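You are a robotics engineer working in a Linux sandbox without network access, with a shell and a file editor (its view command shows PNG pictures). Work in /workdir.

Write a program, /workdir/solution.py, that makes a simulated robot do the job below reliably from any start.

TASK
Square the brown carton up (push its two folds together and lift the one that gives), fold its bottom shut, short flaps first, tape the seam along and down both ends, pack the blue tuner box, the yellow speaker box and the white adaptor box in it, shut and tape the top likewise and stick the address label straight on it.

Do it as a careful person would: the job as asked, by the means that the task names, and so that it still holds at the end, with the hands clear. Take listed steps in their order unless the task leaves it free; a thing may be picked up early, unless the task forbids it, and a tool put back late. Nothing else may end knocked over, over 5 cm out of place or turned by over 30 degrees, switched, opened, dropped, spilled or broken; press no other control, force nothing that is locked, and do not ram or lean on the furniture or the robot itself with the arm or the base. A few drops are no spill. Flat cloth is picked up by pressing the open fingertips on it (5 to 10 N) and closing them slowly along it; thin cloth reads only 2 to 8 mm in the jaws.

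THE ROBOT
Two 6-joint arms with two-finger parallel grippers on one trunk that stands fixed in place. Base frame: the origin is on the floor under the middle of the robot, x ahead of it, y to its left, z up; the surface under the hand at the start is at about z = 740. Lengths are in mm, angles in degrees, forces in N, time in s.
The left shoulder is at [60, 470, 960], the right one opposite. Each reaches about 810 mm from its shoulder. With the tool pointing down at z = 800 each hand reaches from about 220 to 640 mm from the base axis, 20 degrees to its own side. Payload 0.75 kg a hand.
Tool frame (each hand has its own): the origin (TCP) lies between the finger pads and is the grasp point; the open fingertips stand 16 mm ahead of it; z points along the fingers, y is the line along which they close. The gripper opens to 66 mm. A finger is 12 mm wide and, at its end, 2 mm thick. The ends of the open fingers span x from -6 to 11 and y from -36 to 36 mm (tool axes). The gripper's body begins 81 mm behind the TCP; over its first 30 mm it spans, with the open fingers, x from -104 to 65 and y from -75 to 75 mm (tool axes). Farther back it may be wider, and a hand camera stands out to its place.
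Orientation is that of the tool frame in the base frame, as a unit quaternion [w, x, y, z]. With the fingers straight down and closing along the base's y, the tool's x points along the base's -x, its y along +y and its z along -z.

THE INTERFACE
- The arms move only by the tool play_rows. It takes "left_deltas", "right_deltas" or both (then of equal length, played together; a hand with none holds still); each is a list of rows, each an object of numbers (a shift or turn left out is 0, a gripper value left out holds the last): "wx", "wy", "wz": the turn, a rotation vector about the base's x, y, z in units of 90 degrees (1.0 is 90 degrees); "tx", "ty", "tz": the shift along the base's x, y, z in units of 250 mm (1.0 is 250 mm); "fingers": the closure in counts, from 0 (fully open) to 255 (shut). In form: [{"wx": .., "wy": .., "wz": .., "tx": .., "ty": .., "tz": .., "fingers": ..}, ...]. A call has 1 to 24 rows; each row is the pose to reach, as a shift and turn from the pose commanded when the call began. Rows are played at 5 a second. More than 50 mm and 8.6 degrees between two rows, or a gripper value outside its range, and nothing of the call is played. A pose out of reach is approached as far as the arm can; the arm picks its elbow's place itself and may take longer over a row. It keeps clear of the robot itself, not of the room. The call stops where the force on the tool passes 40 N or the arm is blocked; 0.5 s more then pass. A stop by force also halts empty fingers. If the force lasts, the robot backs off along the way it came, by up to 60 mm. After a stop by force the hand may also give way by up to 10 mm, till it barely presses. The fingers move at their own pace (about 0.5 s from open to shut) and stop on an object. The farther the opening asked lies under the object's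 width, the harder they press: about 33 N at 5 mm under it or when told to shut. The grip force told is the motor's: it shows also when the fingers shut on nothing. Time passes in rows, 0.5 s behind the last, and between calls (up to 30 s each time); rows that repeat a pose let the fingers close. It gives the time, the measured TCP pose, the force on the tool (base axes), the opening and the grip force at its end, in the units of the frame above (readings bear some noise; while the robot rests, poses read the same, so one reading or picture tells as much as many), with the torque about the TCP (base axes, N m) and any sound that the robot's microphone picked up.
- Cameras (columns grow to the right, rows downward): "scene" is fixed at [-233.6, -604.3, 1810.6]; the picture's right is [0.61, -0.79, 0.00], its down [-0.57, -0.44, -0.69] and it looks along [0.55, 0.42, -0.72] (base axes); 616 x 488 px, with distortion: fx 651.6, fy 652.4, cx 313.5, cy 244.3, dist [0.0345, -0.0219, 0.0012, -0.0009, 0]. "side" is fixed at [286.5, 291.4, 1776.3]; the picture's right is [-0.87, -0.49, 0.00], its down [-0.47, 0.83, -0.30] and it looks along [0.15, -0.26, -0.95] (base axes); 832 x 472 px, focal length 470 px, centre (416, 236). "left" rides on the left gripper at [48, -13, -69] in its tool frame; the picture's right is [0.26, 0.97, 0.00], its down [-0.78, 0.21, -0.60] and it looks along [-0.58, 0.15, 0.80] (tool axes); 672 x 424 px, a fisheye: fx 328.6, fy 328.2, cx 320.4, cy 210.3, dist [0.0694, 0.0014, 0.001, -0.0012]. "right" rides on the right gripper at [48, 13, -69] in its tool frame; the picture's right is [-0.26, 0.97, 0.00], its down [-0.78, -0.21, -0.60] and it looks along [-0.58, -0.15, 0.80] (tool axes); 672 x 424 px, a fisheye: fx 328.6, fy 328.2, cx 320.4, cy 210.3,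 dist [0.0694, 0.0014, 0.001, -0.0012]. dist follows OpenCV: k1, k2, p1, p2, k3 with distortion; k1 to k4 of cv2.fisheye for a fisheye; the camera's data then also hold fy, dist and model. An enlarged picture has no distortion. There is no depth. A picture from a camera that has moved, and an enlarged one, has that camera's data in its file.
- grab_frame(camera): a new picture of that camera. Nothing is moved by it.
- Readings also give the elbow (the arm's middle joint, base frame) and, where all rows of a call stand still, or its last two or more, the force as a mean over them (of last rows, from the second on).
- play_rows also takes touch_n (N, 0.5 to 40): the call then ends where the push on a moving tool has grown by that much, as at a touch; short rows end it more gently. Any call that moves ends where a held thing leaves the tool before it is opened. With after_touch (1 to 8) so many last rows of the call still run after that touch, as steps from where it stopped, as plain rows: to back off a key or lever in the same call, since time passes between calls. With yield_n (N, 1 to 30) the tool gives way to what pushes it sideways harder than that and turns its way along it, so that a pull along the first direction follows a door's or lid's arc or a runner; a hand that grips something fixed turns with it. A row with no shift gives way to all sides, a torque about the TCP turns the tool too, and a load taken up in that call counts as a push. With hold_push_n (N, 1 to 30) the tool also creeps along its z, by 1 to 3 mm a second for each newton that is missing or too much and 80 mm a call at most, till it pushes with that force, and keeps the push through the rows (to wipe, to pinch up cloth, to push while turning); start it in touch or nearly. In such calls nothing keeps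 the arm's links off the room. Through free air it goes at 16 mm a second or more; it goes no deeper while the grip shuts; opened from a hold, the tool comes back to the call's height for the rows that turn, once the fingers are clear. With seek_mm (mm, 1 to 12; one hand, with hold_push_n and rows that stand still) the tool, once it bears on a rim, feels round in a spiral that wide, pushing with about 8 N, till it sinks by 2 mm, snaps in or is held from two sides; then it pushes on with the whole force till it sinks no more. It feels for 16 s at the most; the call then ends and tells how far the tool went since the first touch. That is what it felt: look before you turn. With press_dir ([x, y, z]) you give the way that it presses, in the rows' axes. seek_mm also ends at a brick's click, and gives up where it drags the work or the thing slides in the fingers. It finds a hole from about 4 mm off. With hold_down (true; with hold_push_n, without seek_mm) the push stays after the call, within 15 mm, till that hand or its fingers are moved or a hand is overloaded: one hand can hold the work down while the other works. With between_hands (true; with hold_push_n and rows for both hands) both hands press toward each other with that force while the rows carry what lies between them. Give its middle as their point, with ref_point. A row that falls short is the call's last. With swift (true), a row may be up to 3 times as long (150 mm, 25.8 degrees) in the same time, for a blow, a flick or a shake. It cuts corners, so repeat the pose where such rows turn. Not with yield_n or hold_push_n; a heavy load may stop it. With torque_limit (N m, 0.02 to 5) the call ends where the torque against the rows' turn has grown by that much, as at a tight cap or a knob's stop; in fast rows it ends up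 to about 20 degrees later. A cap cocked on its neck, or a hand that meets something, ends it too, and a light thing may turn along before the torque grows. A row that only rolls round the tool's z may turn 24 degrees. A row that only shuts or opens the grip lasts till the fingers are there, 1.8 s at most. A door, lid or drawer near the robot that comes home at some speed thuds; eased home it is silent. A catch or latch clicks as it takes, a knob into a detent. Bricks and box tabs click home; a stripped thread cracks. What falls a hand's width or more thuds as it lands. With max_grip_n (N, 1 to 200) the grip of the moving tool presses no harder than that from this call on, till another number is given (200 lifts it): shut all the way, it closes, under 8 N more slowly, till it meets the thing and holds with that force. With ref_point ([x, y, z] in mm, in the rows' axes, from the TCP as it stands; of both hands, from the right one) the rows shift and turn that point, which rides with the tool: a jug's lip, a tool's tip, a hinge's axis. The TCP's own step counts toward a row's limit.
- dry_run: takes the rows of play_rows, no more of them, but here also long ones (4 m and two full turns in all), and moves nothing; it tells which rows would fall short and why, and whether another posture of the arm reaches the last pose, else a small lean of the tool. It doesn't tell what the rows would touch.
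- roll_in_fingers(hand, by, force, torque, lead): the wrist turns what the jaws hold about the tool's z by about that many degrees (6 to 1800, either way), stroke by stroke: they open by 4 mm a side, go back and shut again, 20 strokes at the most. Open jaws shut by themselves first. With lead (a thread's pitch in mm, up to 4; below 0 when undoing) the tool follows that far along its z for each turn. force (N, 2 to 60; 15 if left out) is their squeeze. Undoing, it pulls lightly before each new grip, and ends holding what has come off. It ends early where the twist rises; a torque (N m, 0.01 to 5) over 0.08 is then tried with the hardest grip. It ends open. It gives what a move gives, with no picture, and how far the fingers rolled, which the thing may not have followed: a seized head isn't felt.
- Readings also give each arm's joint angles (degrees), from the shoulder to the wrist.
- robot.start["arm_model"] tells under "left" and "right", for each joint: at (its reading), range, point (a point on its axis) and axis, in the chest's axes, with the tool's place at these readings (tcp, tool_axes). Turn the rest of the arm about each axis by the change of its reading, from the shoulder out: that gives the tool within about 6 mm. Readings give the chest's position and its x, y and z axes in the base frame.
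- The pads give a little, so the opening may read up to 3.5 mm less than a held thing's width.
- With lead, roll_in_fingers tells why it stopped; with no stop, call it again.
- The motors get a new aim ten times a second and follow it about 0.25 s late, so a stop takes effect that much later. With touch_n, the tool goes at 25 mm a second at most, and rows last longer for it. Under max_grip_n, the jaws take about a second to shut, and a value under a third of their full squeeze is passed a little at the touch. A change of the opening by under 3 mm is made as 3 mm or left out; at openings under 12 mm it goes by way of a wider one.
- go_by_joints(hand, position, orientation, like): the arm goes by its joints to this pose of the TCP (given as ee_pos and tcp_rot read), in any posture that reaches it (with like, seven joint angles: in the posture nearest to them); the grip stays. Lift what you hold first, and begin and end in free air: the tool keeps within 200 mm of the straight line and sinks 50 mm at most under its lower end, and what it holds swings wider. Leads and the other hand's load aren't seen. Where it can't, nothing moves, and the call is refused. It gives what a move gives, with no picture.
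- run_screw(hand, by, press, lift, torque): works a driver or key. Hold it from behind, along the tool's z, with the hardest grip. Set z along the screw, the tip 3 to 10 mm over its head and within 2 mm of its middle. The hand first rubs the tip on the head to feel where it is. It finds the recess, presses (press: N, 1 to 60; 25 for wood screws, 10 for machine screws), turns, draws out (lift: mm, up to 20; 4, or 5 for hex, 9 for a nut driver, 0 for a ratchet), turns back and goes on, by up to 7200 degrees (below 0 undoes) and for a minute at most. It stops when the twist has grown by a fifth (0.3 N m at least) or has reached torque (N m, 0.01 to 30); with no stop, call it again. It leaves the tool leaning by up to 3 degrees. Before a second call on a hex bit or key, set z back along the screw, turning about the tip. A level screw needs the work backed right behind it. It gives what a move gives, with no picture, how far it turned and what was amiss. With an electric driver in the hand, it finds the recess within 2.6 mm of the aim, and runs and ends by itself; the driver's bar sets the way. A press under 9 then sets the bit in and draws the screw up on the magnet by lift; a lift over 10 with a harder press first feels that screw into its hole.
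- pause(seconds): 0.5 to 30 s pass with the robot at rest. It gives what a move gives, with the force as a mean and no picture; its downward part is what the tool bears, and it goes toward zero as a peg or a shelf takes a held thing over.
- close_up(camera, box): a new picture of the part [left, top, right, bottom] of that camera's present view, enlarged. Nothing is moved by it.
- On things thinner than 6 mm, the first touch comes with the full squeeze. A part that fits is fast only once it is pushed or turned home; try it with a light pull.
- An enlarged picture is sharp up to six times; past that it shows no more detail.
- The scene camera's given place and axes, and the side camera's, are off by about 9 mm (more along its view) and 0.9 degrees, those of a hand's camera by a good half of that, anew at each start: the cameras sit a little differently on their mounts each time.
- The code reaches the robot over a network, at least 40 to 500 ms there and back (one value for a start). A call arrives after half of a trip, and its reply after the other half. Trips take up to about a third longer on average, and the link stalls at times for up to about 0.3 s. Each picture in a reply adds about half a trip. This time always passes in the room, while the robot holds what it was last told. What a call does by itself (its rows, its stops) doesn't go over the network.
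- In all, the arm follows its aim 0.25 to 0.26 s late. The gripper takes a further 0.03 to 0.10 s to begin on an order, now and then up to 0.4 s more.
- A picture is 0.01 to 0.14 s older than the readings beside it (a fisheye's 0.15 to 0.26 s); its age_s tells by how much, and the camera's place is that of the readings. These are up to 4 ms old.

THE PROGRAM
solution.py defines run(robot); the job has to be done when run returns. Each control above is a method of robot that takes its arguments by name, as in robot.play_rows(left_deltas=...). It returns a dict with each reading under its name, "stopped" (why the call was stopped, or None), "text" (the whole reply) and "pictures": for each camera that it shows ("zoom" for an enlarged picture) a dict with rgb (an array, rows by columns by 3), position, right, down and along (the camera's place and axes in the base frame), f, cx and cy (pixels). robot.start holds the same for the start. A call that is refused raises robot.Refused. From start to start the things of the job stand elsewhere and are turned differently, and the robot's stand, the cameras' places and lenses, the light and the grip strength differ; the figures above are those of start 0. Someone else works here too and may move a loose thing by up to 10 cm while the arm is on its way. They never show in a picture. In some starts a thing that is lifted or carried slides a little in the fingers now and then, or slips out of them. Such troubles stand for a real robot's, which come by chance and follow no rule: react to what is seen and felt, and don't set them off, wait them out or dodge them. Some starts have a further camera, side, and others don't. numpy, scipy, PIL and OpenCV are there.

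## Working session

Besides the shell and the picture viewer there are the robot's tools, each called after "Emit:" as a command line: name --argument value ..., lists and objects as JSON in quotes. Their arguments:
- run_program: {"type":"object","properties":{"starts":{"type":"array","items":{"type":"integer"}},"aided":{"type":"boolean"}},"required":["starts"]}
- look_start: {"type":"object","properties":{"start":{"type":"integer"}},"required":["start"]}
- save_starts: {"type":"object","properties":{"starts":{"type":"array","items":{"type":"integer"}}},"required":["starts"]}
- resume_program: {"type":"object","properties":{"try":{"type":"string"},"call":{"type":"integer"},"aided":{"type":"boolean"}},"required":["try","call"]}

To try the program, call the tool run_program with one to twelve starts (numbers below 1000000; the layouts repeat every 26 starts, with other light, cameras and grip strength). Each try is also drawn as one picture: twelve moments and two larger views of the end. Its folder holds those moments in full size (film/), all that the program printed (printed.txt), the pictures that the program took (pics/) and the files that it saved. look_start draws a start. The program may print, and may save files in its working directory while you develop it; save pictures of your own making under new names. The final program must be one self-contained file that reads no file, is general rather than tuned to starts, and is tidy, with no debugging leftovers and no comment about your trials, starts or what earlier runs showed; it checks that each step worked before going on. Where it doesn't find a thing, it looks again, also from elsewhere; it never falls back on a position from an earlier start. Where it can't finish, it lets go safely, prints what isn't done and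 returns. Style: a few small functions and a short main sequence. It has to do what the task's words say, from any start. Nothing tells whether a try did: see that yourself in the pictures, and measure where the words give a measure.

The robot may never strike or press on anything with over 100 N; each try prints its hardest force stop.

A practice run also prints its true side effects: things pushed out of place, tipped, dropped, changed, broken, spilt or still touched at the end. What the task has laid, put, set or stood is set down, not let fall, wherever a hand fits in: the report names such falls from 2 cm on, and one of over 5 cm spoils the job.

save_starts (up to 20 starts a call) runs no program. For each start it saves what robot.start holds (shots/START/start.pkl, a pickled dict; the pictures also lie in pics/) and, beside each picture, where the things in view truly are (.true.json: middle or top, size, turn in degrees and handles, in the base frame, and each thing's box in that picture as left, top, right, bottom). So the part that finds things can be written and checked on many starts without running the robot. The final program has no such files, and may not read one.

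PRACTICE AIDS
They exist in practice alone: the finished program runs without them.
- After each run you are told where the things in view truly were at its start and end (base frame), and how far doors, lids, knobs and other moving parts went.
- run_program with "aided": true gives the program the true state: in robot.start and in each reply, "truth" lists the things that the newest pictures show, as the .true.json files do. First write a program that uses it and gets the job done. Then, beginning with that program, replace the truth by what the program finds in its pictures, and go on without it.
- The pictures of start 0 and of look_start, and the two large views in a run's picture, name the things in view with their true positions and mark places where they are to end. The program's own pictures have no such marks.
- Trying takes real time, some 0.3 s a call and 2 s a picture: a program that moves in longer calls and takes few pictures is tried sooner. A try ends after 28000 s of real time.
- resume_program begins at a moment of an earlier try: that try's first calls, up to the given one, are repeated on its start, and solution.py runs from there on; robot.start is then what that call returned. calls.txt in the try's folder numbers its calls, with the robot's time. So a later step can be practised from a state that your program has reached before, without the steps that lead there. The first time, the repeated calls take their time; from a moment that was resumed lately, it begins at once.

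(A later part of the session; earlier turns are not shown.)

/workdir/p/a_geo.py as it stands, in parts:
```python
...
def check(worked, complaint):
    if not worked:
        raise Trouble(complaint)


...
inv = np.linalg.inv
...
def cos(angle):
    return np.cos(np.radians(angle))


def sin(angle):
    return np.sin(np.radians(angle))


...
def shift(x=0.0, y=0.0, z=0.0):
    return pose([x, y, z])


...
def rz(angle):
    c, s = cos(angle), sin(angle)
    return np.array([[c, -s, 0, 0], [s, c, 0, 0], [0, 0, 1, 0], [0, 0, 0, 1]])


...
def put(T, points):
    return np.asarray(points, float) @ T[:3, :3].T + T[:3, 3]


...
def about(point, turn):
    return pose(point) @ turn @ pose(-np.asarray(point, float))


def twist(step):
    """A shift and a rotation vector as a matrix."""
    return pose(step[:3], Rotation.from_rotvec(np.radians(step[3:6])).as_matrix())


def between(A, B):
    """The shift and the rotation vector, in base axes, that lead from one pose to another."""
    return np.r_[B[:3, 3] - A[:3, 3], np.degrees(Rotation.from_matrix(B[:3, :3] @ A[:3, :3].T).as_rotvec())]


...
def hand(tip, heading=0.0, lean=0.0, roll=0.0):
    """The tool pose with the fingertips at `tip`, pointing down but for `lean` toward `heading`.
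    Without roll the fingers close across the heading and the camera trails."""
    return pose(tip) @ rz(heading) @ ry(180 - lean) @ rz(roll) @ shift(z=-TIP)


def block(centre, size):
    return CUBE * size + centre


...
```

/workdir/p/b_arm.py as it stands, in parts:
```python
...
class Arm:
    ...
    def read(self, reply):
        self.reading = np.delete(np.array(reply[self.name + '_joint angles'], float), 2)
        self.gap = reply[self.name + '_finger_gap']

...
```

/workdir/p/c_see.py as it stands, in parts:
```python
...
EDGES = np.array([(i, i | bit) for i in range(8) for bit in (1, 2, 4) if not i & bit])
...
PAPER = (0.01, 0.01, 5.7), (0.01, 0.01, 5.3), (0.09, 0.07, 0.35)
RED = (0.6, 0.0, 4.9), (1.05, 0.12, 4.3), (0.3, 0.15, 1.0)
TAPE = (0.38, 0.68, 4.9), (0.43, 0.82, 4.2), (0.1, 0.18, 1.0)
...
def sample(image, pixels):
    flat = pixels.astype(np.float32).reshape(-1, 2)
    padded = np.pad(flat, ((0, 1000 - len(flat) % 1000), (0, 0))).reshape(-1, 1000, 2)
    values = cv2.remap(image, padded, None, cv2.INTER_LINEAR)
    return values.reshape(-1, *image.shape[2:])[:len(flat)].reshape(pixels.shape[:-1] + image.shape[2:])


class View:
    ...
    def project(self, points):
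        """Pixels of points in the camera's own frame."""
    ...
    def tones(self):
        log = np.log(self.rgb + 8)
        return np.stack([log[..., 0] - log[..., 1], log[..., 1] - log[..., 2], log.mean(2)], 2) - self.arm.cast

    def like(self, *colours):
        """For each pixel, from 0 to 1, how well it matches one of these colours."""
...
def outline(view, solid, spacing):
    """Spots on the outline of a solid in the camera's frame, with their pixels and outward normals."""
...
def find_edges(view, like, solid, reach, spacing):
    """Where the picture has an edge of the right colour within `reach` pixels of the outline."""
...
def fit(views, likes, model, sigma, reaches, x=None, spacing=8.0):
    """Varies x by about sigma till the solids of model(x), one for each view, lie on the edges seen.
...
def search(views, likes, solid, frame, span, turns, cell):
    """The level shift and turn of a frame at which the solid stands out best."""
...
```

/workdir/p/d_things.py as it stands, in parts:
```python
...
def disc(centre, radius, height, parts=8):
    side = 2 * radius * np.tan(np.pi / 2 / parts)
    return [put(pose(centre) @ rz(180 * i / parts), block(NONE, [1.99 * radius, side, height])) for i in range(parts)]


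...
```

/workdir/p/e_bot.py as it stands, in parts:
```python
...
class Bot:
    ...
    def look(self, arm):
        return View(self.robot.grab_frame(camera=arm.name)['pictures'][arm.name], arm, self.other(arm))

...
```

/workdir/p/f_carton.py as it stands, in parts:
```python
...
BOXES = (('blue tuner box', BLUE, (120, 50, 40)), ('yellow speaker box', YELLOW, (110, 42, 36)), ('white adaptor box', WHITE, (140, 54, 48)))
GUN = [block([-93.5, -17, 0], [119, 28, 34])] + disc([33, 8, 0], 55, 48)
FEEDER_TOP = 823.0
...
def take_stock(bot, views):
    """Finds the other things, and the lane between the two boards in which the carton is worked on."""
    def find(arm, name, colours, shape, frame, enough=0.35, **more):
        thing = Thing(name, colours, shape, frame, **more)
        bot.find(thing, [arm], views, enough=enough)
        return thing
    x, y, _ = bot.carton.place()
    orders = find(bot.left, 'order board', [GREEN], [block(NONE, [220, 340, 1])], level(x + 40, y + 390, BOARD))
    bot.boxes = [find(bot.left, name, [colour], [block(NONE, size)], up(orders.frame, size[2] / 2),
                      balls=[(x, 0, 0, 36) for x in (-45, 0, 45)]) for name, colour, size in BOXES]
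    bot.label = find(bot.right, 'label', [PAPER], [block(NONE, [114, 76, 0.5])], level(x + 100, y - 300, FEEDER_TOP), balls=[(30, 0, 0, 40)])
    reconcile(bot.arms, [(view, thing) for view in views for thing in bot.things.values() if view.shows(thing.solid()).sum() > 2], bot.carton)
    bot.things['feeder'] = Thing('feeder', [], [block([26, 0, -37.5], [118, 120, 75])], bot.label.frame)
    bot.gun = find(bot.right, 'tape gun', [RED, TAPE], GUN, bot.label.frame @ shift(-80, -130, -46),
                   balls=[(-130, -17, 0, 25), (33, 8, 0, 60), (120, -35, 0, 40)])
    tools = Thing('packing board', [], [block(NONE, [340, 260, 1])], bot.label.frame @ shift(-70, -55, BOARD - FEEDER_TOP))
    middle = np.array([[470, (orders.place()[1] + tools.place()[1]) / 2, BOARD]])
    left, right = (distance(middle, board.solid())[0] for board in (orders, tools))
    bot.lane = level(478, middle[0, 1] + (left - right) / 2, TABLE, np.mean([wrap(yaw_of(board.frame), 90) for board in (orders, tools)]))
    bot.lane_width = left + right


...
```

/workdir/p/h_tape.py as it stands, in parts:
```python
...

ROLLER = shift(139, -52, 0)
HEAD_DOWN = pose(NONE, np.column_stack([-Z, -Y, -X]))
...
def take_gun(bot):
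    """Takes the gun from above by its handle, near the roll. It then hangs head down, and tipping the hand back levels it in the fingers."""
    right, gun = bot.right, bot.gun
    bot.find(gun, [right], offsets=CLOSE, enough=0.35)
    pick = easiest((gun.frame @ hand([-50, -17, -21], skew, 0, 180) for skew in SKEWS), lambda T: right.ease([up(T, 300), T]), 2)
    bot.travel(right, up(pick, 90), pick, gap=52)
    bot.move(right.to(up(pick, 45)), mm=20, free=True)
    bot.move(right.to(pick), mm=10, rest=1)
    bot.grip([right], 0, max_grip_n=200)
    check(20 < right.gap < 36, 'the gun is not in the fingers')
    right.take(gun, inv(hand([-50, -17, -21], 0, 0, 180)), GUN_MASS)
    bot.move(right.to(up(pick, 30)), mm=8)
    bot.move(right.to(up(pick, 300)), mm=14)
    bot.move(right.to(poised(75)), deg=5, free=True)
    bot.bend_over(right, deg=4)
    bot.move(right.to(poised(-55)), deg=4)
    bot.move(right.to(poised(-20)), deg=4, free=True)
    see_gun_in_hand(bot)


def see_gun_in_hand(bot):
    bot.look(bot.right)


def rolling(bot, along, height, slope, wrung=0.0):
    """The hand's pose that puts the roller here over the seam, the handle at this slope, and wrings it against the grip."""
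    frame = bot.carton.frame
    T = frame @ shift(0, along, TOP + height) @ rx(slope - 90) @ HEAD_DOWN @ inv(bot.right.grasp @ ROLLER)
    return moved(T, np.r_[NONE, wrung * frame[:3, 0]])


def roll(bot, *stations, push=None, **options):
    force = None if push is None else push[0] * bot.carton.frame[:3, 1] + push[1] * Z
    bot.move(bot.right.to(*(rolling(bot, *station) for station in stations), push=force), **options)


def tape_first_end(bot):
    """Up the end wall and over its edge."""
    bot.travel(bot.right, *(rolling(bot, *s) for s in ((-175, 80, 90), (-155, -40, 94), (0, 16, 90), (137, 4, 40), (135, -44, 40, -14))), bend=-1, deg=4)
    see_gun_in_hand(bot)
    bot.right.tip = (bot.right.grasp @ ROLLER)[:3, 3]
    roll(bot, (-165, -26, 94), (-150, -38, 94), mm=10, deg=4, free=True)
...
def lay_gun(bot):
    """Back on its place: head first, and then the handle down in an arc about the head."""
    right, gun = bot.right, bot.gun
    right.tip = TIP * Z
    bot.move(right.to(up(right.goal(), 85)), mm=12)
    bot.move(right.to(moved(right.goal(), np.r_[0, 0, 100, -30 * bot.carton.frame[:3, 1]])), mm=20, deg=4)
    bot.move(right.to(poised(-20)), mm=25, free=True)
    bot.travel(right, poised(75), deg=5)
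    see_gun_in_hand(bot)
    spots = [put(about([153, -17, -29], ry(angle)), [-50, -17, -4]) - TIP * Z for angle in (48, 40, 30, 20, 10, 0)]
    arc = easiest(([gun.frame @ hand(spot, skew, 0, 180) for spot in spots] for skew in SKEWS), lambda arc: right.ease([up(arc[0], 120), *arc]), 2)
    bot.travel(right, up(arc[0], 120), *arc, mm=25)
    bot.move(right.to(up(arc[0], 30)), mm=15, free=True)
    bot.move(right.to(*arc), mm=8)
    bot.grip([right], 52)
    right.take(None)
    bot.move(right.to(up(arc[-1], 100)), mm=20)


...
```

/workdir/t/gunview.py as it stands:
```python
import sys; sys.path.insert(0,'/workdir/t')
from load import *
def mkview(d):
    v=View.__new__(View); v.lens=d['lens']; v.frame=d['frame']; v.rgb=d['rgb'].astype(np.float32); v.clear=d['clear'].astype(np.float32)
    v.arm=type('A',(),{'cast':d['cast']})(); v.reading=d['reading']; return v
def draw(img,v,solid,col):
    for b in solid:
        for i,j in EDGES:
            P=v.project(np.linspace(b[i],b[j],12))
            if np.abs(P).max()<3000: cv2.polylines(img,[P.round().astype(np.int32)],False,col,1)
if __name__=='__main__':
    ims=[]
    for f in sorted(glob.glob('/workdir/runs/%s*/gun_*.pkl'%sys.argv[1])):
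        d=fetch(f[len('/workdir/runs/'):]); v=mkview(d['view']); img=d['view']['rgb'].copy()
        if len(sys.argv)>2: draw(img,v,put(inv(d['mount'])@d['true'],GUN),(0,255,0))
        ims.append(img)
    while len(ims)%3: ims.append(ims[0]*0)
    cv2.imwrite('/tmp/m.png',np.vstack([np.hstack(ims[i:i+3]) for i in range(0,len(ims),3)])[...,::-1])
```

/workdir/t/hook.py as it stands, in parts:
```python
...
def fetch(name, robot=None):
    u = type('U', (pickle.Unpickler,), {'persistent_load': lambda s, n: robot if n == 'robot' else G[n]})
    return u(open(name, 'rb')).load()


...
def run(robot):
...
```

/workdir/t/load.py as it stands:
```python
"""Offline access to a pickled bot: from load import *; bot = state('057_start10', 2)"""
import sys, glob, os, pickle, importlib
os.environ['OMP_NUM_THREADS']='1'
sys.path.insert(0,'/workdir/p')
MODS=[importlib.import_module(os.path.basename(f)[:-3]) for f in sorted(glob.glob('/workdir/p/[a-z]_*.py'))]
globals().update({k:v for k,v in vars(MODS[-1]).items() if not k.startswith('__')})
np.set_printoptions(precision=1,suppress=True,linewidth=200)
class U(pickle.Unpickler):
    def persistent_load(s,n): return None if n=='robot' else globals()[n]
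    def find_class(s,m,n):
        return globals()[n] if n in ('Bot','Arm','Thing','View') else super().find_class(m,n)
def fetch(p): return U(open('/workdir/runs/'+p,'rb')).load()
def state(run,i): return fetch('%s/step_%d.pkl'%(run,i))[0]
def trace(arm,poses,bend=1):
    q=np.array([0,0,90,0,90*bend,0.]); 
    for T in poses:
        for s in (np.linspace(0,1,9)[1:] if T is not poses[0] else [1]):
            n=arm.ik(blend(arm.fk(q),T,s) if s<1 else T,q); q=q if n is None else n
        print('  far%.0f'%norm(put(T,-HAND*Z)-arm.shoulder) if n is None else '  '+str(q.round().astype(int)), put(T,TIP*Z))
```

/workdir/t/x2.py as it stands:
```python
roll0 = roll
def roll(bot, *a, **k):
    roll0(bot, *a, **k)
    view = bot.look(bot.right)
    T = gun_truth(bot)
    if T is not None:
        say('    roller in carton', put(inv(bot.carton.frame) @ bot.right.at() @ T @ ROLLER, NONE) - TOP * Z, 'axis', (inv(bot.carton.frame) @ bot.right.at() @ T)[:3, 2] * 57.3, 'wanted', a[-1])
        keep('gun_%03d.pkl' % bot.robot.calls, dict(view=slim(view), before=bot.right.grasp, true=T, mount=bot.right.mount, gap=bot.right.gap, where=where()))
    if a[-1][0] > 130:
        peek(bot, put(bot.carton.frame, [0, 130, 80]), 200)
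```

View /tmp/m.png

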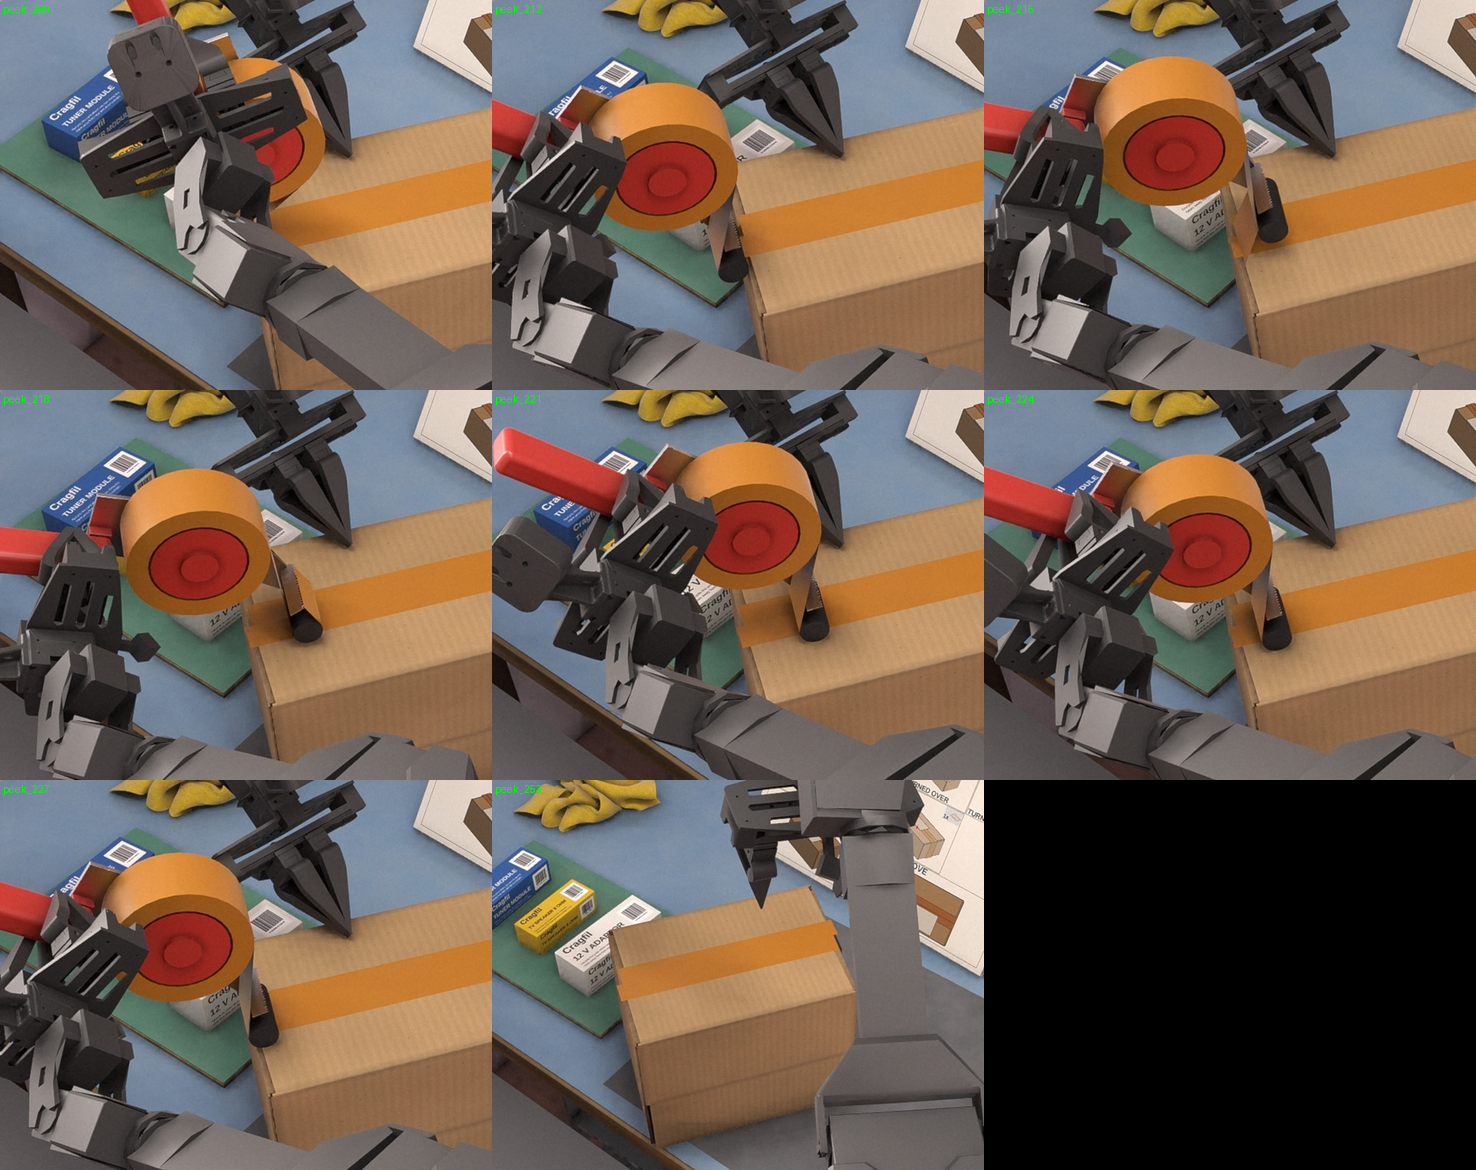

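```bash
cd /workdir
cat > /tmp/g.py <<'E'
import sys; sys.path.insert(0,'/workdir/t')
from gunview import *
def circ(c,r,n=60): return np.array([[c[0]+r*cos(a),c[1]+r*sin(a),c[2]] for a in np.linspace(0,360,n)])
ims=[]
for f in ['061_start0/gun_180.pkl','061_start18/gun_182.pkl','061_start10/gun_217.pkl','062_start0/gun_191.pkl']:
    d=fetch(f); v=mkview(d['view']); img=cv2.resize((255*(d['view']['rgb']/255)**.6).astype(np.uint8),None,fx=1.4,fy=1.4)
    T=inv(d['mount'])@d['true']; print(inv(T)[:3,3])
    def line(P,col): cv2.polylines(img,[(v.project(put(T,P))*1.4).round().astype(np.int32)],False,col,1)
    line(circ((33,8,24),55),(0,255,0)); line(circ((33,8,-24),55),(0,255,0)); line(circ((33,8,26),38),(0,255,255))
    b=GUN[0]
    for i,j in EDGES: line(np.linspace(b[i],b[j],12),(0,0,255))
    ims.append(img)
cv2.imwrite('/tmp/m.png',np.vstack([np.hstack(ims[i:i+2]) for i in (0,2)])[...,::-1])
E
python3 /tmp/g.py
```

```text
[ -7.4 -24.8  67.5]
[  3.6 -31.   58.9]
[-99.1 -33.7  68.1]
[ -5.5 -37.7  63. ]
```

View /tmp/m.png

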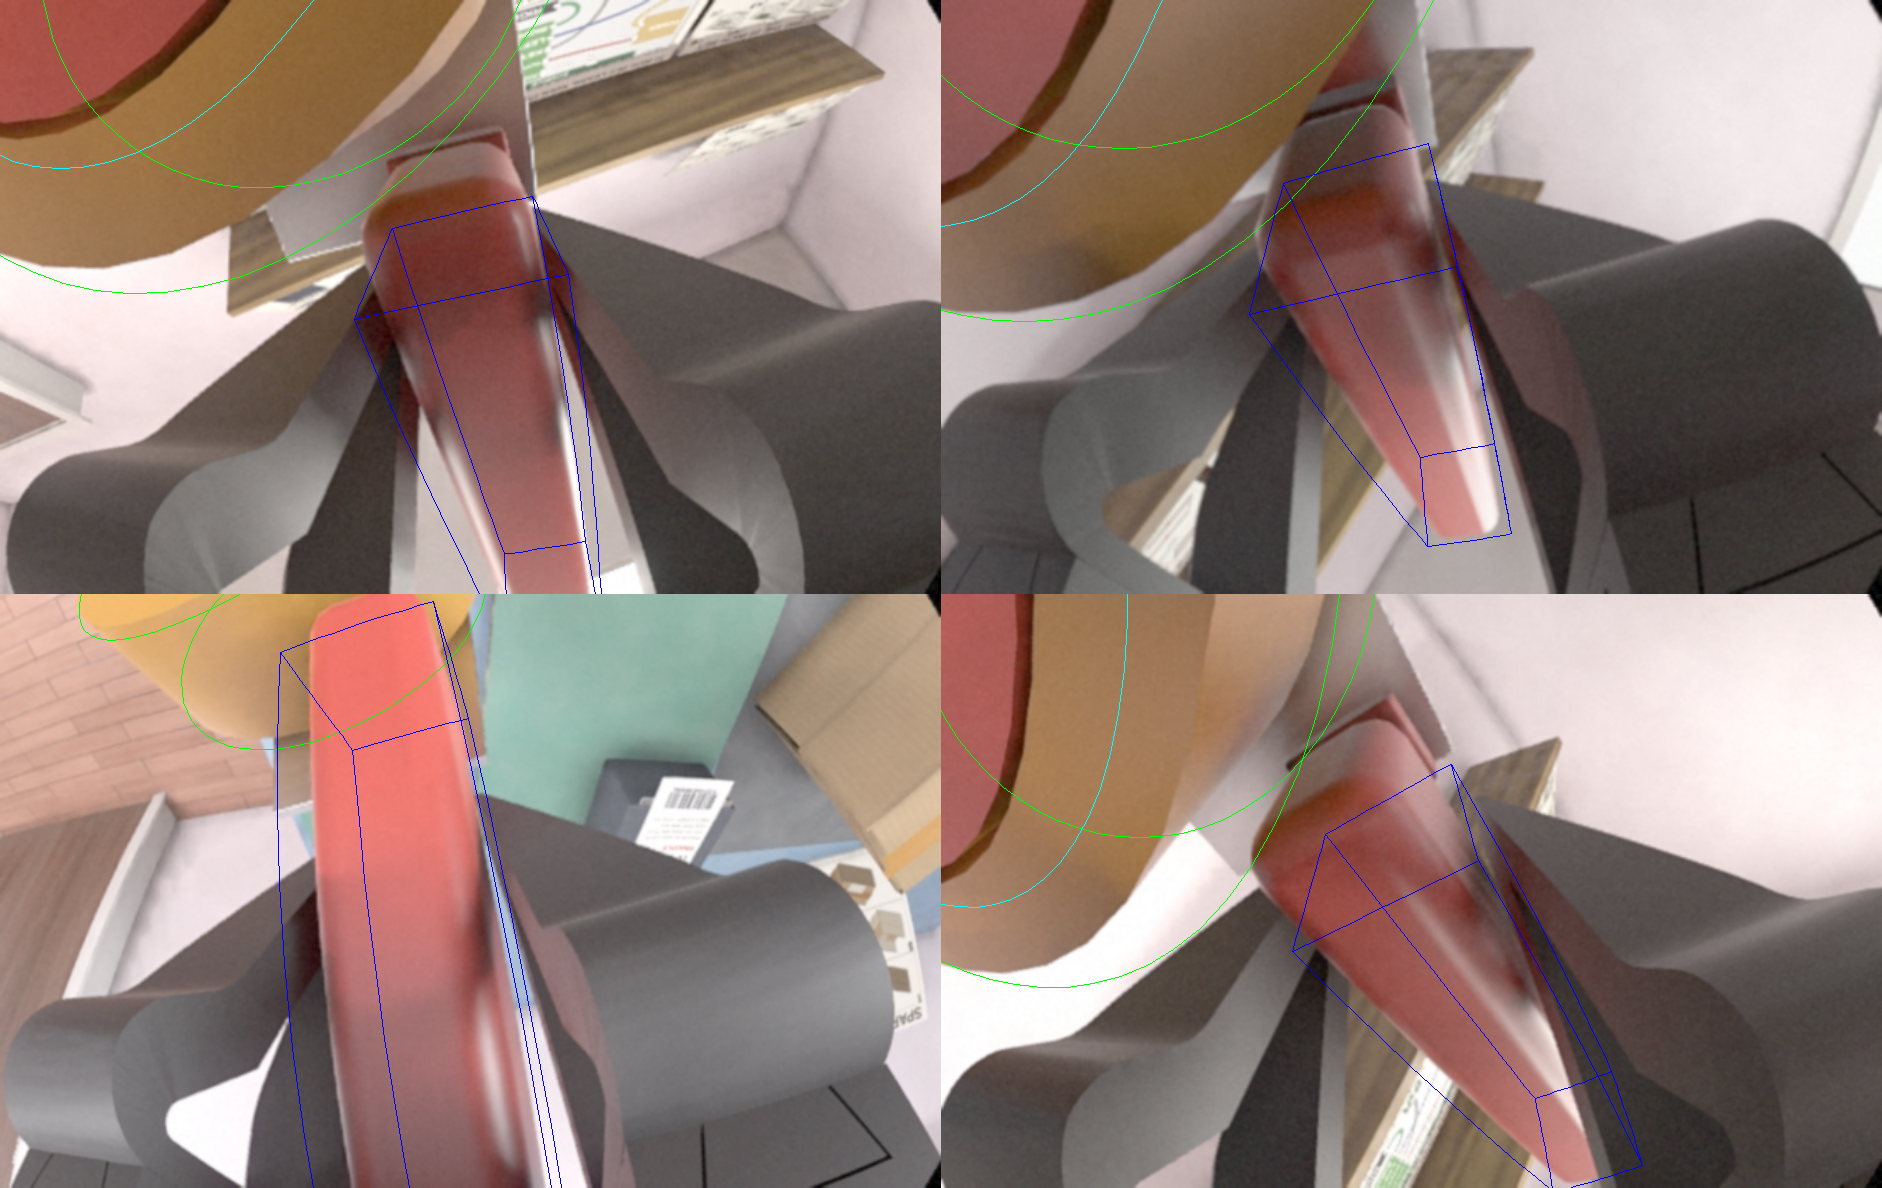

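```bash
cd /workdir && cat > /tmp/g.py <<'E'
import sys; sys.path.insert(0,'/workdir/t')
from gunview import *
np.set_printoptions(precision=2)
ims=[]
for f in ['061_start0/gun_180.pkl','061_start18/gun_182.pkl','061_start10/gun_183.pkl','062_start0/gun_206.pkl']:
    d=fetch(f); v=mkview(d['view']); t=v.tones(); T=inv(d['mount'])@d['true']
    print(f,d['view']['cast'])
    for n,P in dict(hub=[(12,0,26),(14,-8,26)],roll=[(-8,8,24),(-4,-14,24),(10,-28,24)],handle=[(-40,-17,17),(-70,-17,17),(-110,-17,17),(-145,-17,17)]).items():
        print('  ',n,*sample(t,v.project(put(T,P))))
    ims.append(np.hstack([d['view']['rgb'][::2,::2],*(np.repeat((255*v.like(c)[::2,::2,None]).astype(np.uint8),3,2) for c in (RED,TAPE))]))
cv2.imwrite('/tmp/m.png',np.vstack(ims)[...,::-1])
E
python3 /tmp/g.py
```

```text
061_start0/gun_180.pkl [ 0.04  0.03 -0.1 ]
   hub [0. 0. 0.] [0. 0. 0.]
   roll [0.44 0.73 4.32] [0.46 0.75 4.11] [0. 0. 0.]
   handle [0.87 0.04 3.97] [0.6  0.02 4.4 ] [0.58 0.01 4.69] [0. 0. 0.]
061_start18/gun_182.pkl [ 0.01  0.02 -0.13]
   hub [0.77 0.04 4.32] [0. 0. 0.]
   roll [0.37 0.35 4.2 ] [0.37 0.39 4.25] [0. 0. 0.]
   handle [0.72 0.04 4.03] [0.68 0.07 4.61] [0.62 0.03 4.93] [0.43 0.03 5.04]
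061_start10/gun_183.pkl [ 0.01 -0.02 -0.05]
   hub [0.82 0.05 4.5 ] [0. 0. 0.]
   roll [0.35 0.33 4.4 ] [0.31 0.22 4.64] [0. 0. 0.]
   handle [0.56 0.02 4.3 ] [0.55 0.03 4.43] [0.55 0.03 4.92] [0.47 0.02 5.07]
062_start0/gun_206.pkl [ 0.04  0.03 -0.1 ]
   hub [0. 0. 0.] [0. 0. 0.]
   roll [0.37 0.3  4.4 ] [0.33 0.3  4.31] [0. 0. 0.]
   handle [0.36 0.02 4.65] [0.29 0.03 4.87] [0.18 0.01 5.32] [0. 0. 0.]
```

View /tmp/m.png

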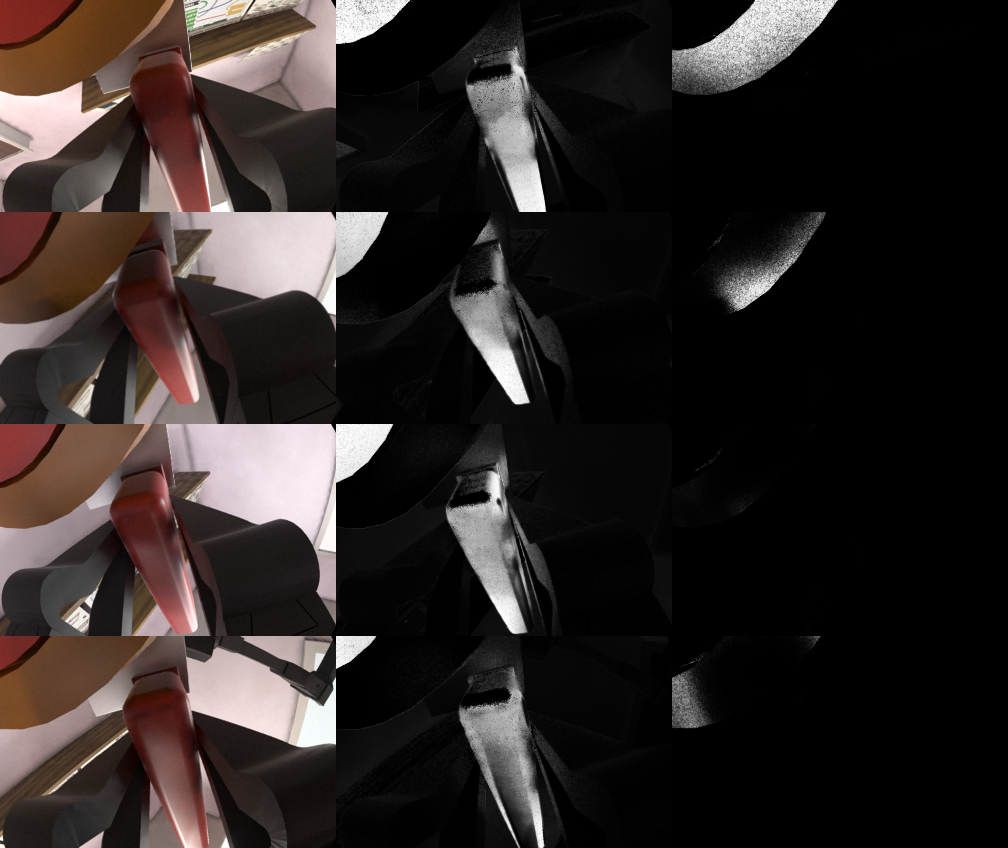

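```bash
cd /workdir && cat > t/gunfit.py <<'E'
import sys; sys.path.insert(0,'/workdir/t')
from gunview import *
np.set_printoptions(precision=1)
GLOSS=(0.3,0.22,4.6),(0.46,0.8,4.1),(0.11,0.16,1.0)
RED2=(0.35,0.02,4.9),(0.95,0.08,4.1),(0.2,0.12,1.0)
def parts(g):
    cx,cy,hr,hz,rr,rz_,x0,x1,hw,ht,ch=g
    mid,L=(x0+x1)/2,x0-x1
    handle=[block([mid,-17,0],[L-(0 if i==0 else ch*2),2*hw-(0 if i==1 else ch*2),2*ht-(0 if i==2 else ch*2)]) for i in range(3)]
    return [np.array(disc([cx,cy,hz-1],hr,2,16)),np.array(disc([cx,cy,rz_-24],rr,48,16)),np.array(handle)]
g0=np.array([33,8,34,27,54,24,-28,-153,11.5,17,2.0]); gs=np.array([3,3,4,3,2,2,4,2,2,2,1.0])
fs=sorted(glob.glob('/workdir/runs/061*/gun_*.pkl'))+sorted(glob.glob('/workdir/runs/062*/gun_*.pkl'))[2::3]
D=[fetch(f[len('/workdir/runs/'):]) for f in fs]; V=[mkview(d['view']) for d in D]
for v in V: v.clear[4:-4,4:-4]=1
Ls=[[v.like(RED2),v.like(GLOSS),v.like(RED2)] for v in V]
ps=np.array([1.5,1.5,1.5,.3,.7,.7])
def model(x):
    P=parts(g0+x[:11]); return [put(inv(d['mount'])@d['true']@about([-50,-17,0],twist(p)),s) for d,p in zip(D,x[11:].reshape(-1,6)) for s in P]
x=None
x,found=fit([v for v in V for _ in range(3)],sum(Ls,[]),model,np.r_[gs,np.tile(ps,len(V))],(25,16,9,5,3),spacing=3)
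print(g0+x[:11],found); print(x[11:].reshape(-1,6))
ims=[]; M=model(x)
for k in (0,3,4,7,2,10):
    img=(255*(D[k]['view']['rgb']/255)**.6).astype(np.uint8)
    for j in range(3):
        for p in outline(V[k],M[3*k+j],1.0)[1]: cv2.circle(img,p.round().astype(int).tolist(),1,(0,255,0),-1)
    ims.append(img)
cv2.imwrite('/tmp/m.png',np.vstack([np.hstack(ims[i:i+3]) for i in (0,3)])[...,::-1])
E
time python3 t/gunfit.py
```

```text
[  37.9   10.3   36.1   28.    54.4   26.5  -21.7 -153.6   10.7   17.     1.9] 0.6959485043544112
[[ 0.5 -0.3  0.6  0.1 -0.   0.2]
 [ 1.8  0.   1.9  0.1  0.2 -0.1]
 [ 0.6 -1.6  2.1 -0.4 -1.  -0.3]
 [ 0.1 -0.8  0.2  0.2 -0.2  0. ]
 [ 0.4 -2.  -0.5  0.1  0.2 -0.2]
 [-2.1 -1.  -1.   0.   0.3 -0.3]
 [-3.  -2.7  0.7 -0.   0.4  0.2]
 [-1.6 -0.7 -0.9 -0.2 -0.5 -0.2]
 [-3.2 -1.7 -0.8 -0.1 -0.2 -0.4]
 [ 0.3 -0.6  1.4  0.1  0.2 -0.2]
 [ 2.9  0.7  0.4 -0.3 -0.8  0.2]
 [ 1.1  0.   1.3  0.   0.  -0. ]
 [ 1.  -0.1 -0.4  0.1 -0.4 -0.1]
 [ 1.7  0.5 -2.8 -0.1  0.  -0.4]
 [ 1.2 -0.1 -1.5 -0.   0.  -0.3]]
real	0m21.656s
user	0m20.582s
sys	0m0.379s
```

View /tmp/m.png

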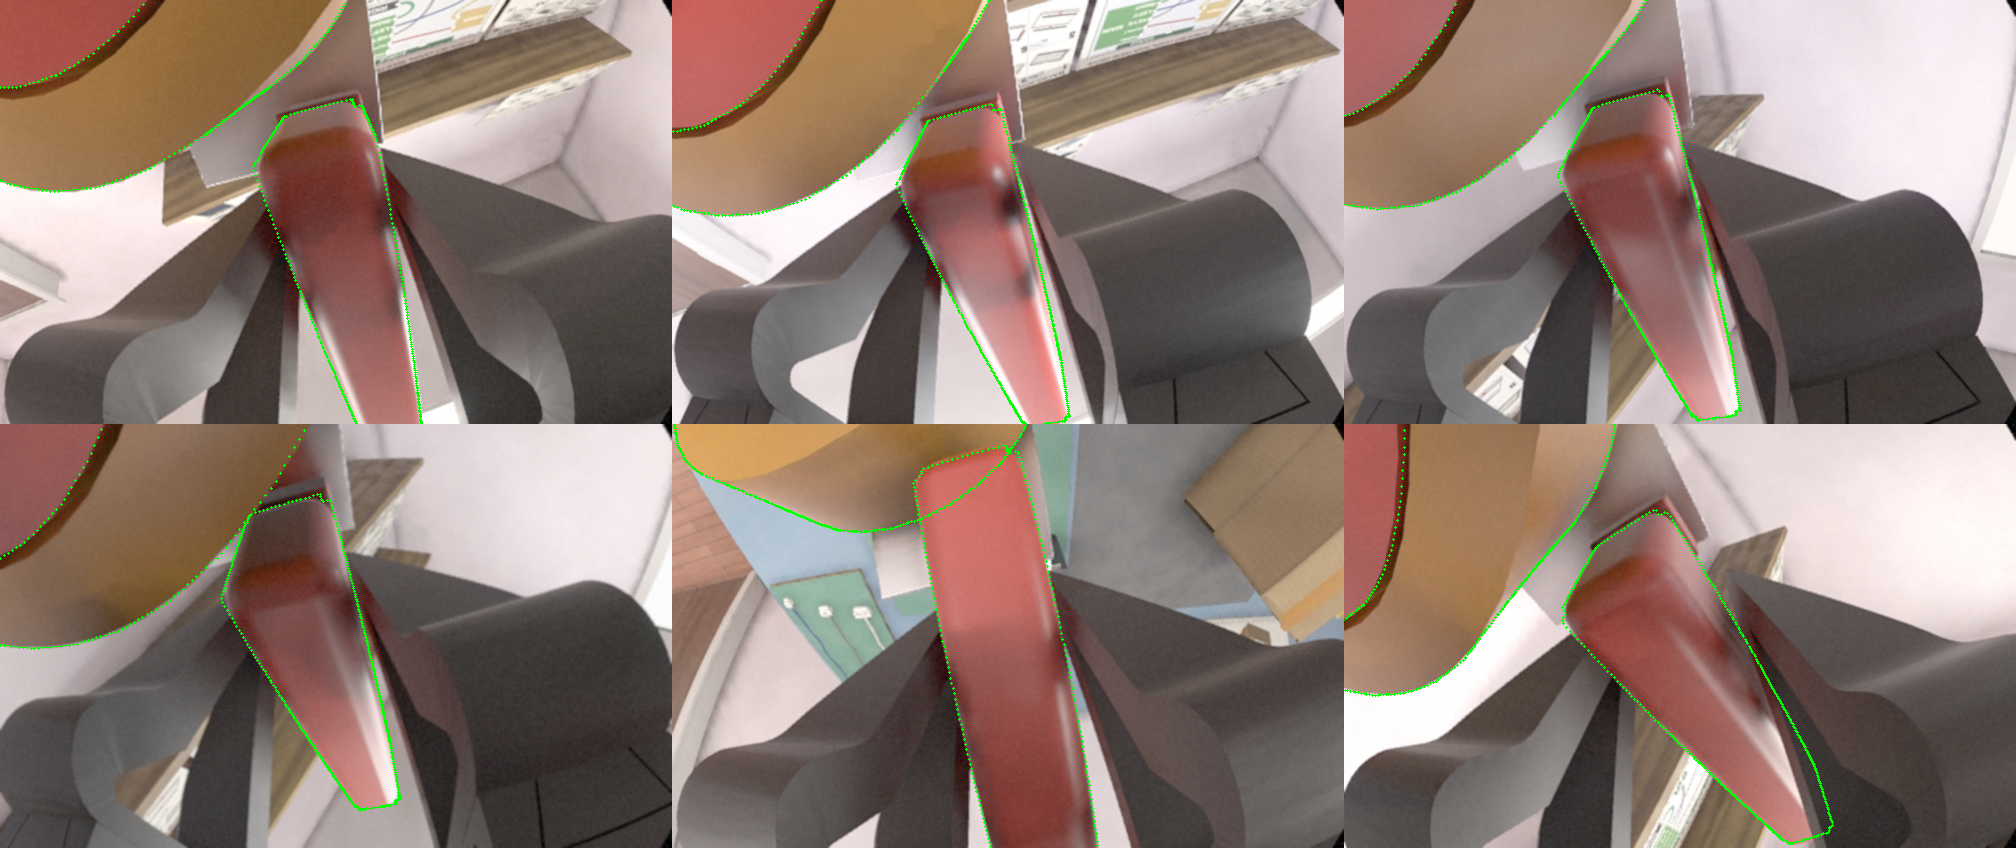

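```bash
cd /workdir && python3 - <<'E'
import re
def sub(f,a,b,n=1):
    s=open(f).read(); assert s.count(a)>=1,(f,a); assert n==0 or s.count(a)==n,(f,a,s.count(a)); open(f,'w').write(s.replace(a,b))
open('/workdir/t/ed.py','w').write('''def sub(f,a,b,n=1):
    f='/workdir/'+(f if '/' in f else [p for p in __import__('glob').glob('p/'+f+'_*.py',root_dir='/workdir')][0])
    s=open(f).read(); assert s.count(a)>=1,(f,a); assert n==0 or s.count(a)==n,(f,a,s.count(a)); open(f,'w').write(s.replace(a,b))
def func(f,name,text):
    import re
    f='/workdir/'+(f if '/' in f else [p for p in __import__('glob').glob('p/'+f+'_*.py',root_dir='/workdir')][0])
    s=open(f).read(); m=re.search(r'^( *)def %s\\(.*?\\n(?=\\n*(?:\\1[^ \\n]|[^ \\n]|\\Z))'%name,s,re.S|re.M); assert m,name
    open(f,'w').write(s[:m.start()]+text.strip('\\n')+'\\n'+s[m.end():])
''')
E
cat > /tmp/e.py <<'E'
import sys; sys.path.insert(0,'/workdir/t')
from ed import *
sub('c',"RED = (0.6, 0.0, 4.9), (1.05, 0.12, 4.3), (0.3, 0.15, 1.0)","RED = (0.5, 0.0, 4.9), (1.05, 0.12, 4.2), (0.25, 0.14, 1.0)")
sub('c',"GREEN = ","GLOSSY_TAPE = (0.3, 0.22, 4.6), (0.46, 0.8, 4.1), (0.11, 0.16, 1.0)\nGREEN = ")
sub('f',"GUN = [block([-93.5, -17, 0], [119, 28, 34])] + disc([33, 8, 0], 55, 48)",
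"""HANDLE = [block([-87.7, -17, 0], size) for size in ((132, 18, 30), (128, 21.5, 30), (128, 18, 34))]
ROLL, HUB = disc([38, 10.3, 2.5], 54.5, 48), disc([38, 10.3, 27], 36, 2)""")
sub('f',"[RED, TAPE], GUN,","[RED, TAPE], HANDLE + ROLL,")
sub('f',"(33, 8, 0, 60)","(38, 10, 0, 60)")
sub('d',"parts=8","parts=12")
sub('h',"ROLLER = shift(139, -52, 0)","ROLLER = shift(139, -52, 2.5)\nGUN_GRIP = hand([-45, -17, -21], 0, 0, 180)")
sub('h',"gun.frame @ hand([-50, -17, -21], skew, 0, 180)","gun.frame @ GUN_GRIP @ rz(skew)")
sub('h',"inv(hand([-50, -17, -21], 0, 0, 180))","inv(GUN_GRIP)")
sub('h',"[-50, -17, -4]","GUN_GRIP[:3, 3]")
func('h','see_gun_in_hand','''
def see_gun_in_hand(bot):
    """The gun slides and pivots between the fingertips; the hand's camera shows how it sits now."""
    right = bot.right
    check(right.gap > 15, 'the gun has slipped out')
    view = bot.look(right)
    view.clear[2:-2, 2:-2] = 1
    likes = [view.like(colour) for colour in (RED, GLOSSY_TAPE, RED)]

    def grasp(x):
        return about(12 * Z, twist(x)) @ inv(GUN_GRIP)

    def model(x):
        return [put(inv(right.mount) @ grasp(x), part) for part in (HUB, ROLL, HANDLE)]
    fits = [fit([view] * 3, likes, model, (10, 1, 4, 0.4, 15, 2), (30, 18, 9, 5, 3), np.array([slide, 0, 0, 0, droop, 0.0]), 3)
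            for slide in (0, 12) for droop in (-12, 0, 12)]
    x, found = max(fits, key=lambda each: each[1])
    check(found > 0.4, 'the gun is not seen in the hand')
    right.grasp = grasp(x)
    right.tip = put(right.grasp, ROLLER[:3, 3])
''')
E
python3 /tmp/e.py && cat > t/guntest.py <<'E'
import sys,time; sys.path.insert(0,'/workdir/t')
from gunview import *
import h_tape
for f in sorted(sum([glob.glob('/workdir/runs/%s*/gun_*.pkl'%a) for a in sys.argv[1:]],[])):
    d=fetch(f[len('/workdir/runs/'):]); v=mkview(d['view'])
    if 'lay' in d['where'] or d['gap']>23: continue
    arm=type('A',(),dict(gap=d['gap'],mount=d['mount'],grasp=d['before']))(); bot=type('B',(),dict(right=arm,look=lambda s,a:v))()
    res=[]; h_tape.fit=lambda *a:(res.append(fit(*a)),res[-1])[1]
    t=time.time()
    try: see_gun_in_hand(bot)
    except Trouble as e: print(f,e); continue
    e=between(arm.grasp@ROLLER,d['true']@ROLLER)
    print(f[14:],'roller true-est',e[:3],e[3:],'x',max(res,key=lambda r:r[1])[0],' '.join('%.2f'%r[1] for r in res),'%.1fs'%(time.time()-t))
E
python3 t/guntest.py 061 062
```

```text
061_start0/gun_180.pkl roller true-est [-3.6  1.6 11. ] [ 0.1 -4.2  0.5] x [ 3.7  1.3  4.2 -0.1 -4.2 -0.1] 0.52 0.36 0.36 0.39 0.26 0.35 0.9s
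061_start0/gun_183.pkl roller true-est [-2.5 -5.3 12.7] [ 0.1 -4.1 -1.8] x [ 2.7  1.3  2.9  0.  -4.4  1.6] 0.41 0.43 0.48 0.46 0.48 0.45 0.8s
061_start10/gun_180.pkl roller true-est [-0.3  0.3  0.3] [-0.4 -0.3  0.3] x [-0.2  0.6 -0.3  0.4 -1.2  0.1] 0.65 0.52 0.41 0.44 0.54 0.54 0.9s
061_start10/gun_183.pkl roller true-est [-0.2 -2.2 -2.2] [-0.2  0.4 -0.1] x [ 4.2  0.8 -2.   0.2  0.2  0.2] 0.83 0.82 0.83 0.84 0.83 0.83 0.9s
061_start18/gun_179.pkl roller true-est [ 2.7 -1.3 -2.1] [0.  0.6 0.4] x [ 4.   0.1 -1.7 -0.   8.1 -0.2] 0.18 0.79 0.50 0.39 0.39 0.79 0.9s
061_start18/gun_182.pkl roller true-est [ 1.9 -0.4 -0.6] [ 0.1 -0.3 -0. ] x [ 4.   0.2 -1.7 -0.1  8.1 -0.3] 0.16 0.68 0.68 0.68 0.68 0.68 0.9s
/workdir/runs/062_start0/gun_180.pkl the gun is not seen in the hand
062_start0/gun_183.pkl roller true-est [-0.4  0.8 -1.5] [-0.3  0.8  0.3] x [ 2.3  1.7  1.   0.3 -3.  -0.1] 0.53 0.65 0.38 0.27 0.65 0.65 0.9s
062_start0/gun_185.pkl roller true-est [-0.1 -0.2 -1.7] [-0.1  0.9  0.1] x [ 2.2  1.7  0.9  0.1 -3.1 -0.2] 0.56 0.69 0.69 0.29 0.69 0.69 0.8s
062_start0/gun_187.pkl roller true-est [-0.2 -9.5 25.9] [ 0.1 -8.7 -3.7] x [ 8.   0.3  4.5 -0.1  6.6  2.6] 0.46 0.48 0.42 0.42 0.49 0.49 0.8s
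062_start0/gun_193.pkl roller true-est [-1.4  1.1 -1.1] [-0.1  0.6  0.2] x [ 9.8  1.5  1.   0.1 -2.5  0.3] 0.51 0.40 0.38 0.34 0.45 0.41 0.8s
062_start0/gun_195.pkl roller true-est [-1.   1.1  0.5] [-0.1  0.2  0.2] x [10.   1.4  1.1  0.1 -2.2  0.3] 0.52 0.43 0.31 0.53 0.51 0.46 0.8s
062_start0/gun_197.pkl roller true-est [-1.2  0.6  0.8] [-0.1 -0.   0.1] x [10.   1.4  1.1  0.1 -2.2  0.3] 0.56 0.38 0.40 0.57 0.56 0.40 0.8s
062_start0/gun_199.pkl roller true-est [-0.6 -1.4 -0.2] [-0.2  0.2 -0.6] x [ 9.9  1.4  1.1  0.2 -2.3  0.3] 0.56 0.44 0.40 0.57 0.55 0.49 0.9s
062_start0/gun_201.pkl roller true-est [-1.5 -1.4  5.8] [-0.1 -2.1 -0.7] x [11.   1.   2.3  0.1  0.4  1.4] 0.54 0.47 0.40 0.53 0.54 0.57 0.8s
062_start0/gun_206.pkl roller true-est [-1.1  0.4 -0.2] [-0.1 -0.3  0.1] x [10.   1.4  1.4  0.1 -0.9  0.7] 0.70 0.49 0.47 0.67 0.69 0.50 0.8s
062_start0/gun_208.pkl roller true-est [-0.7 -1.6  4.8] [ 0.  -2.  -0.6] x [11.3  1.4  2.  -0.   0.9  0.5] 0.54 0.40 0.31 0.34 0.55 0.41 0.9s
062_start0/gun_211.pkl roller true-est [-1.4 -2.1  5.6] [-0.1 -2.7 -1.1] x [11.1  0.6  2.5  0.1  1.   1.1] 0.51 0.44 0.44 0.51 0.51 0.47 0.9s
062_start0/gun_214.pkl roller true-est [-1.5 -1.5 -2.3] [ 0.1 -0.1 -0.6] x [ 9.8  1.9  1.5 -0.1 -0.7  1.7] 0.71 0.46 0.45 0.71 0.71 0.71 0.8s
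062_start0/gun_217.pkl roller true-est [-2.2 -2.5 -1.8] [ 0.1  0.  -0.6] x [ 9.8  1.9  1.3 -0.1 -0.6  1.6] 0.74 0.52 0.49 0.75 0.75 0.75 0.8s
062_start0/gun_220.pkl roller true-est [-0.1 -5.4  3.9] [-0.1 -2.3 -1.5] x [9.9 1.1 2.8 0.  2.7 0.7] 0.45 0.50 0.50 0.45 0.49 0.49 0.9s
```

```bash
cd /workdir && cat > /tmp/g.py <<'E'
import sys,time; sys.path.insert(0,'/workdir/t')
from gunview import *
ims=[]
for f in ['061_start0/gun_180.pkl','061_start0/gun_183.pkl','062_start0/gun_180.pkl','062_start0/gun_187.pkl','062_start0/gun_211.pkl','061_start18/gun_182.pkl']:
    d=fetch(f); v=mkview(d['view']); v.clear[2:-2,2:-2]=1
    likes=[v.like(c) for c in (RED,GLOSSY_TAPE,RED)]
    grasp=lambda x: about(12*Z,twist(x))@inv(GUN_GRIP)
    model=lambda x:[put(inv(d['mount'])@grasp(x),p) for p in (HUB,ROLL,HANDLE)]
    x0=least_squares(lambda x:between(grasp(x),d['true']),np.zeros(6)).x
    x,found=fit([v]*3,likes,model,(10,1,4,.4,15,1),(18,9,5,3),x0,3)
    print(f,x0,x,'%.2f'%found,between(grasp(x)@ROLLER,d['true']@ROLLER)[:3])
    img=(255*(d['view']['rgb']/255)**.6).astype(np.uint8)
    for l,s in zip(likes,model(x)):
        for p in outline(v,s,3)[1]: cv2.circle(img,p.round().astype(int).tolist(),2,(0,0,255),-1)
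        for p in find_edges(v,l,s,5,3)[1]: cv2.circle(img,p.round().astype(int).tolist(),2,(0,255,0),-1)
    ims.append(img)
cv2.imwrite('/tmp/m.png',np.vstack([np.hstack(ims[i:i+3]) for i in (0,3)])[...,::-1])
E
python3 /tmp/g.py
```

```text
061_start0/gun_180.pkl [ 0.5  1.3  1.5  0.  -8.4  0.4] [ 3.7  1.3  4.2 -0.1 -4.2 -0.1] 0.51 [-3.6  1.6 11. ]
061_start0/gun_183.pkl [-0.9  1.7  2.4 -0.  -8.4 -0.2] [ 1.   1.5  1.1  0.2 -8.7 -0.2] 0.61 [-1.9  0.5  0.4]
062_start0/gun_180.pkl [ 2.9  1.5  1.8  0.  -2.   0.3] [ 5.7  1.3  3.8 -0.   2.2  0.3] 0.39 [-1.4 -0.  11.5]
062_start0/gun_187.pkl [ 1.6  2.6  2.8 -0.  -2.1 -1.2] [ 2.5  1.8  0.8 -0.  -3.1 -1.4] 0.66 [-1.2  1.7 -1.3]
062_start0/gun_211.pkl [ 8.2  2.1 -0.6 -0.  -1.7 -0. ] [11.   0.5  2.7  0.2  1.   1. ] 0.51 [-1.4 -1.9  5.2]
061_start18/gun_182.pkl [ 5.6 -0.2 -3.3  0.   7.8 -0.3] [ 4.   0.2 -1.7 -0.1  8.1 -0.3] 0.68 [ 1.9 -0.5 -0.6]
```

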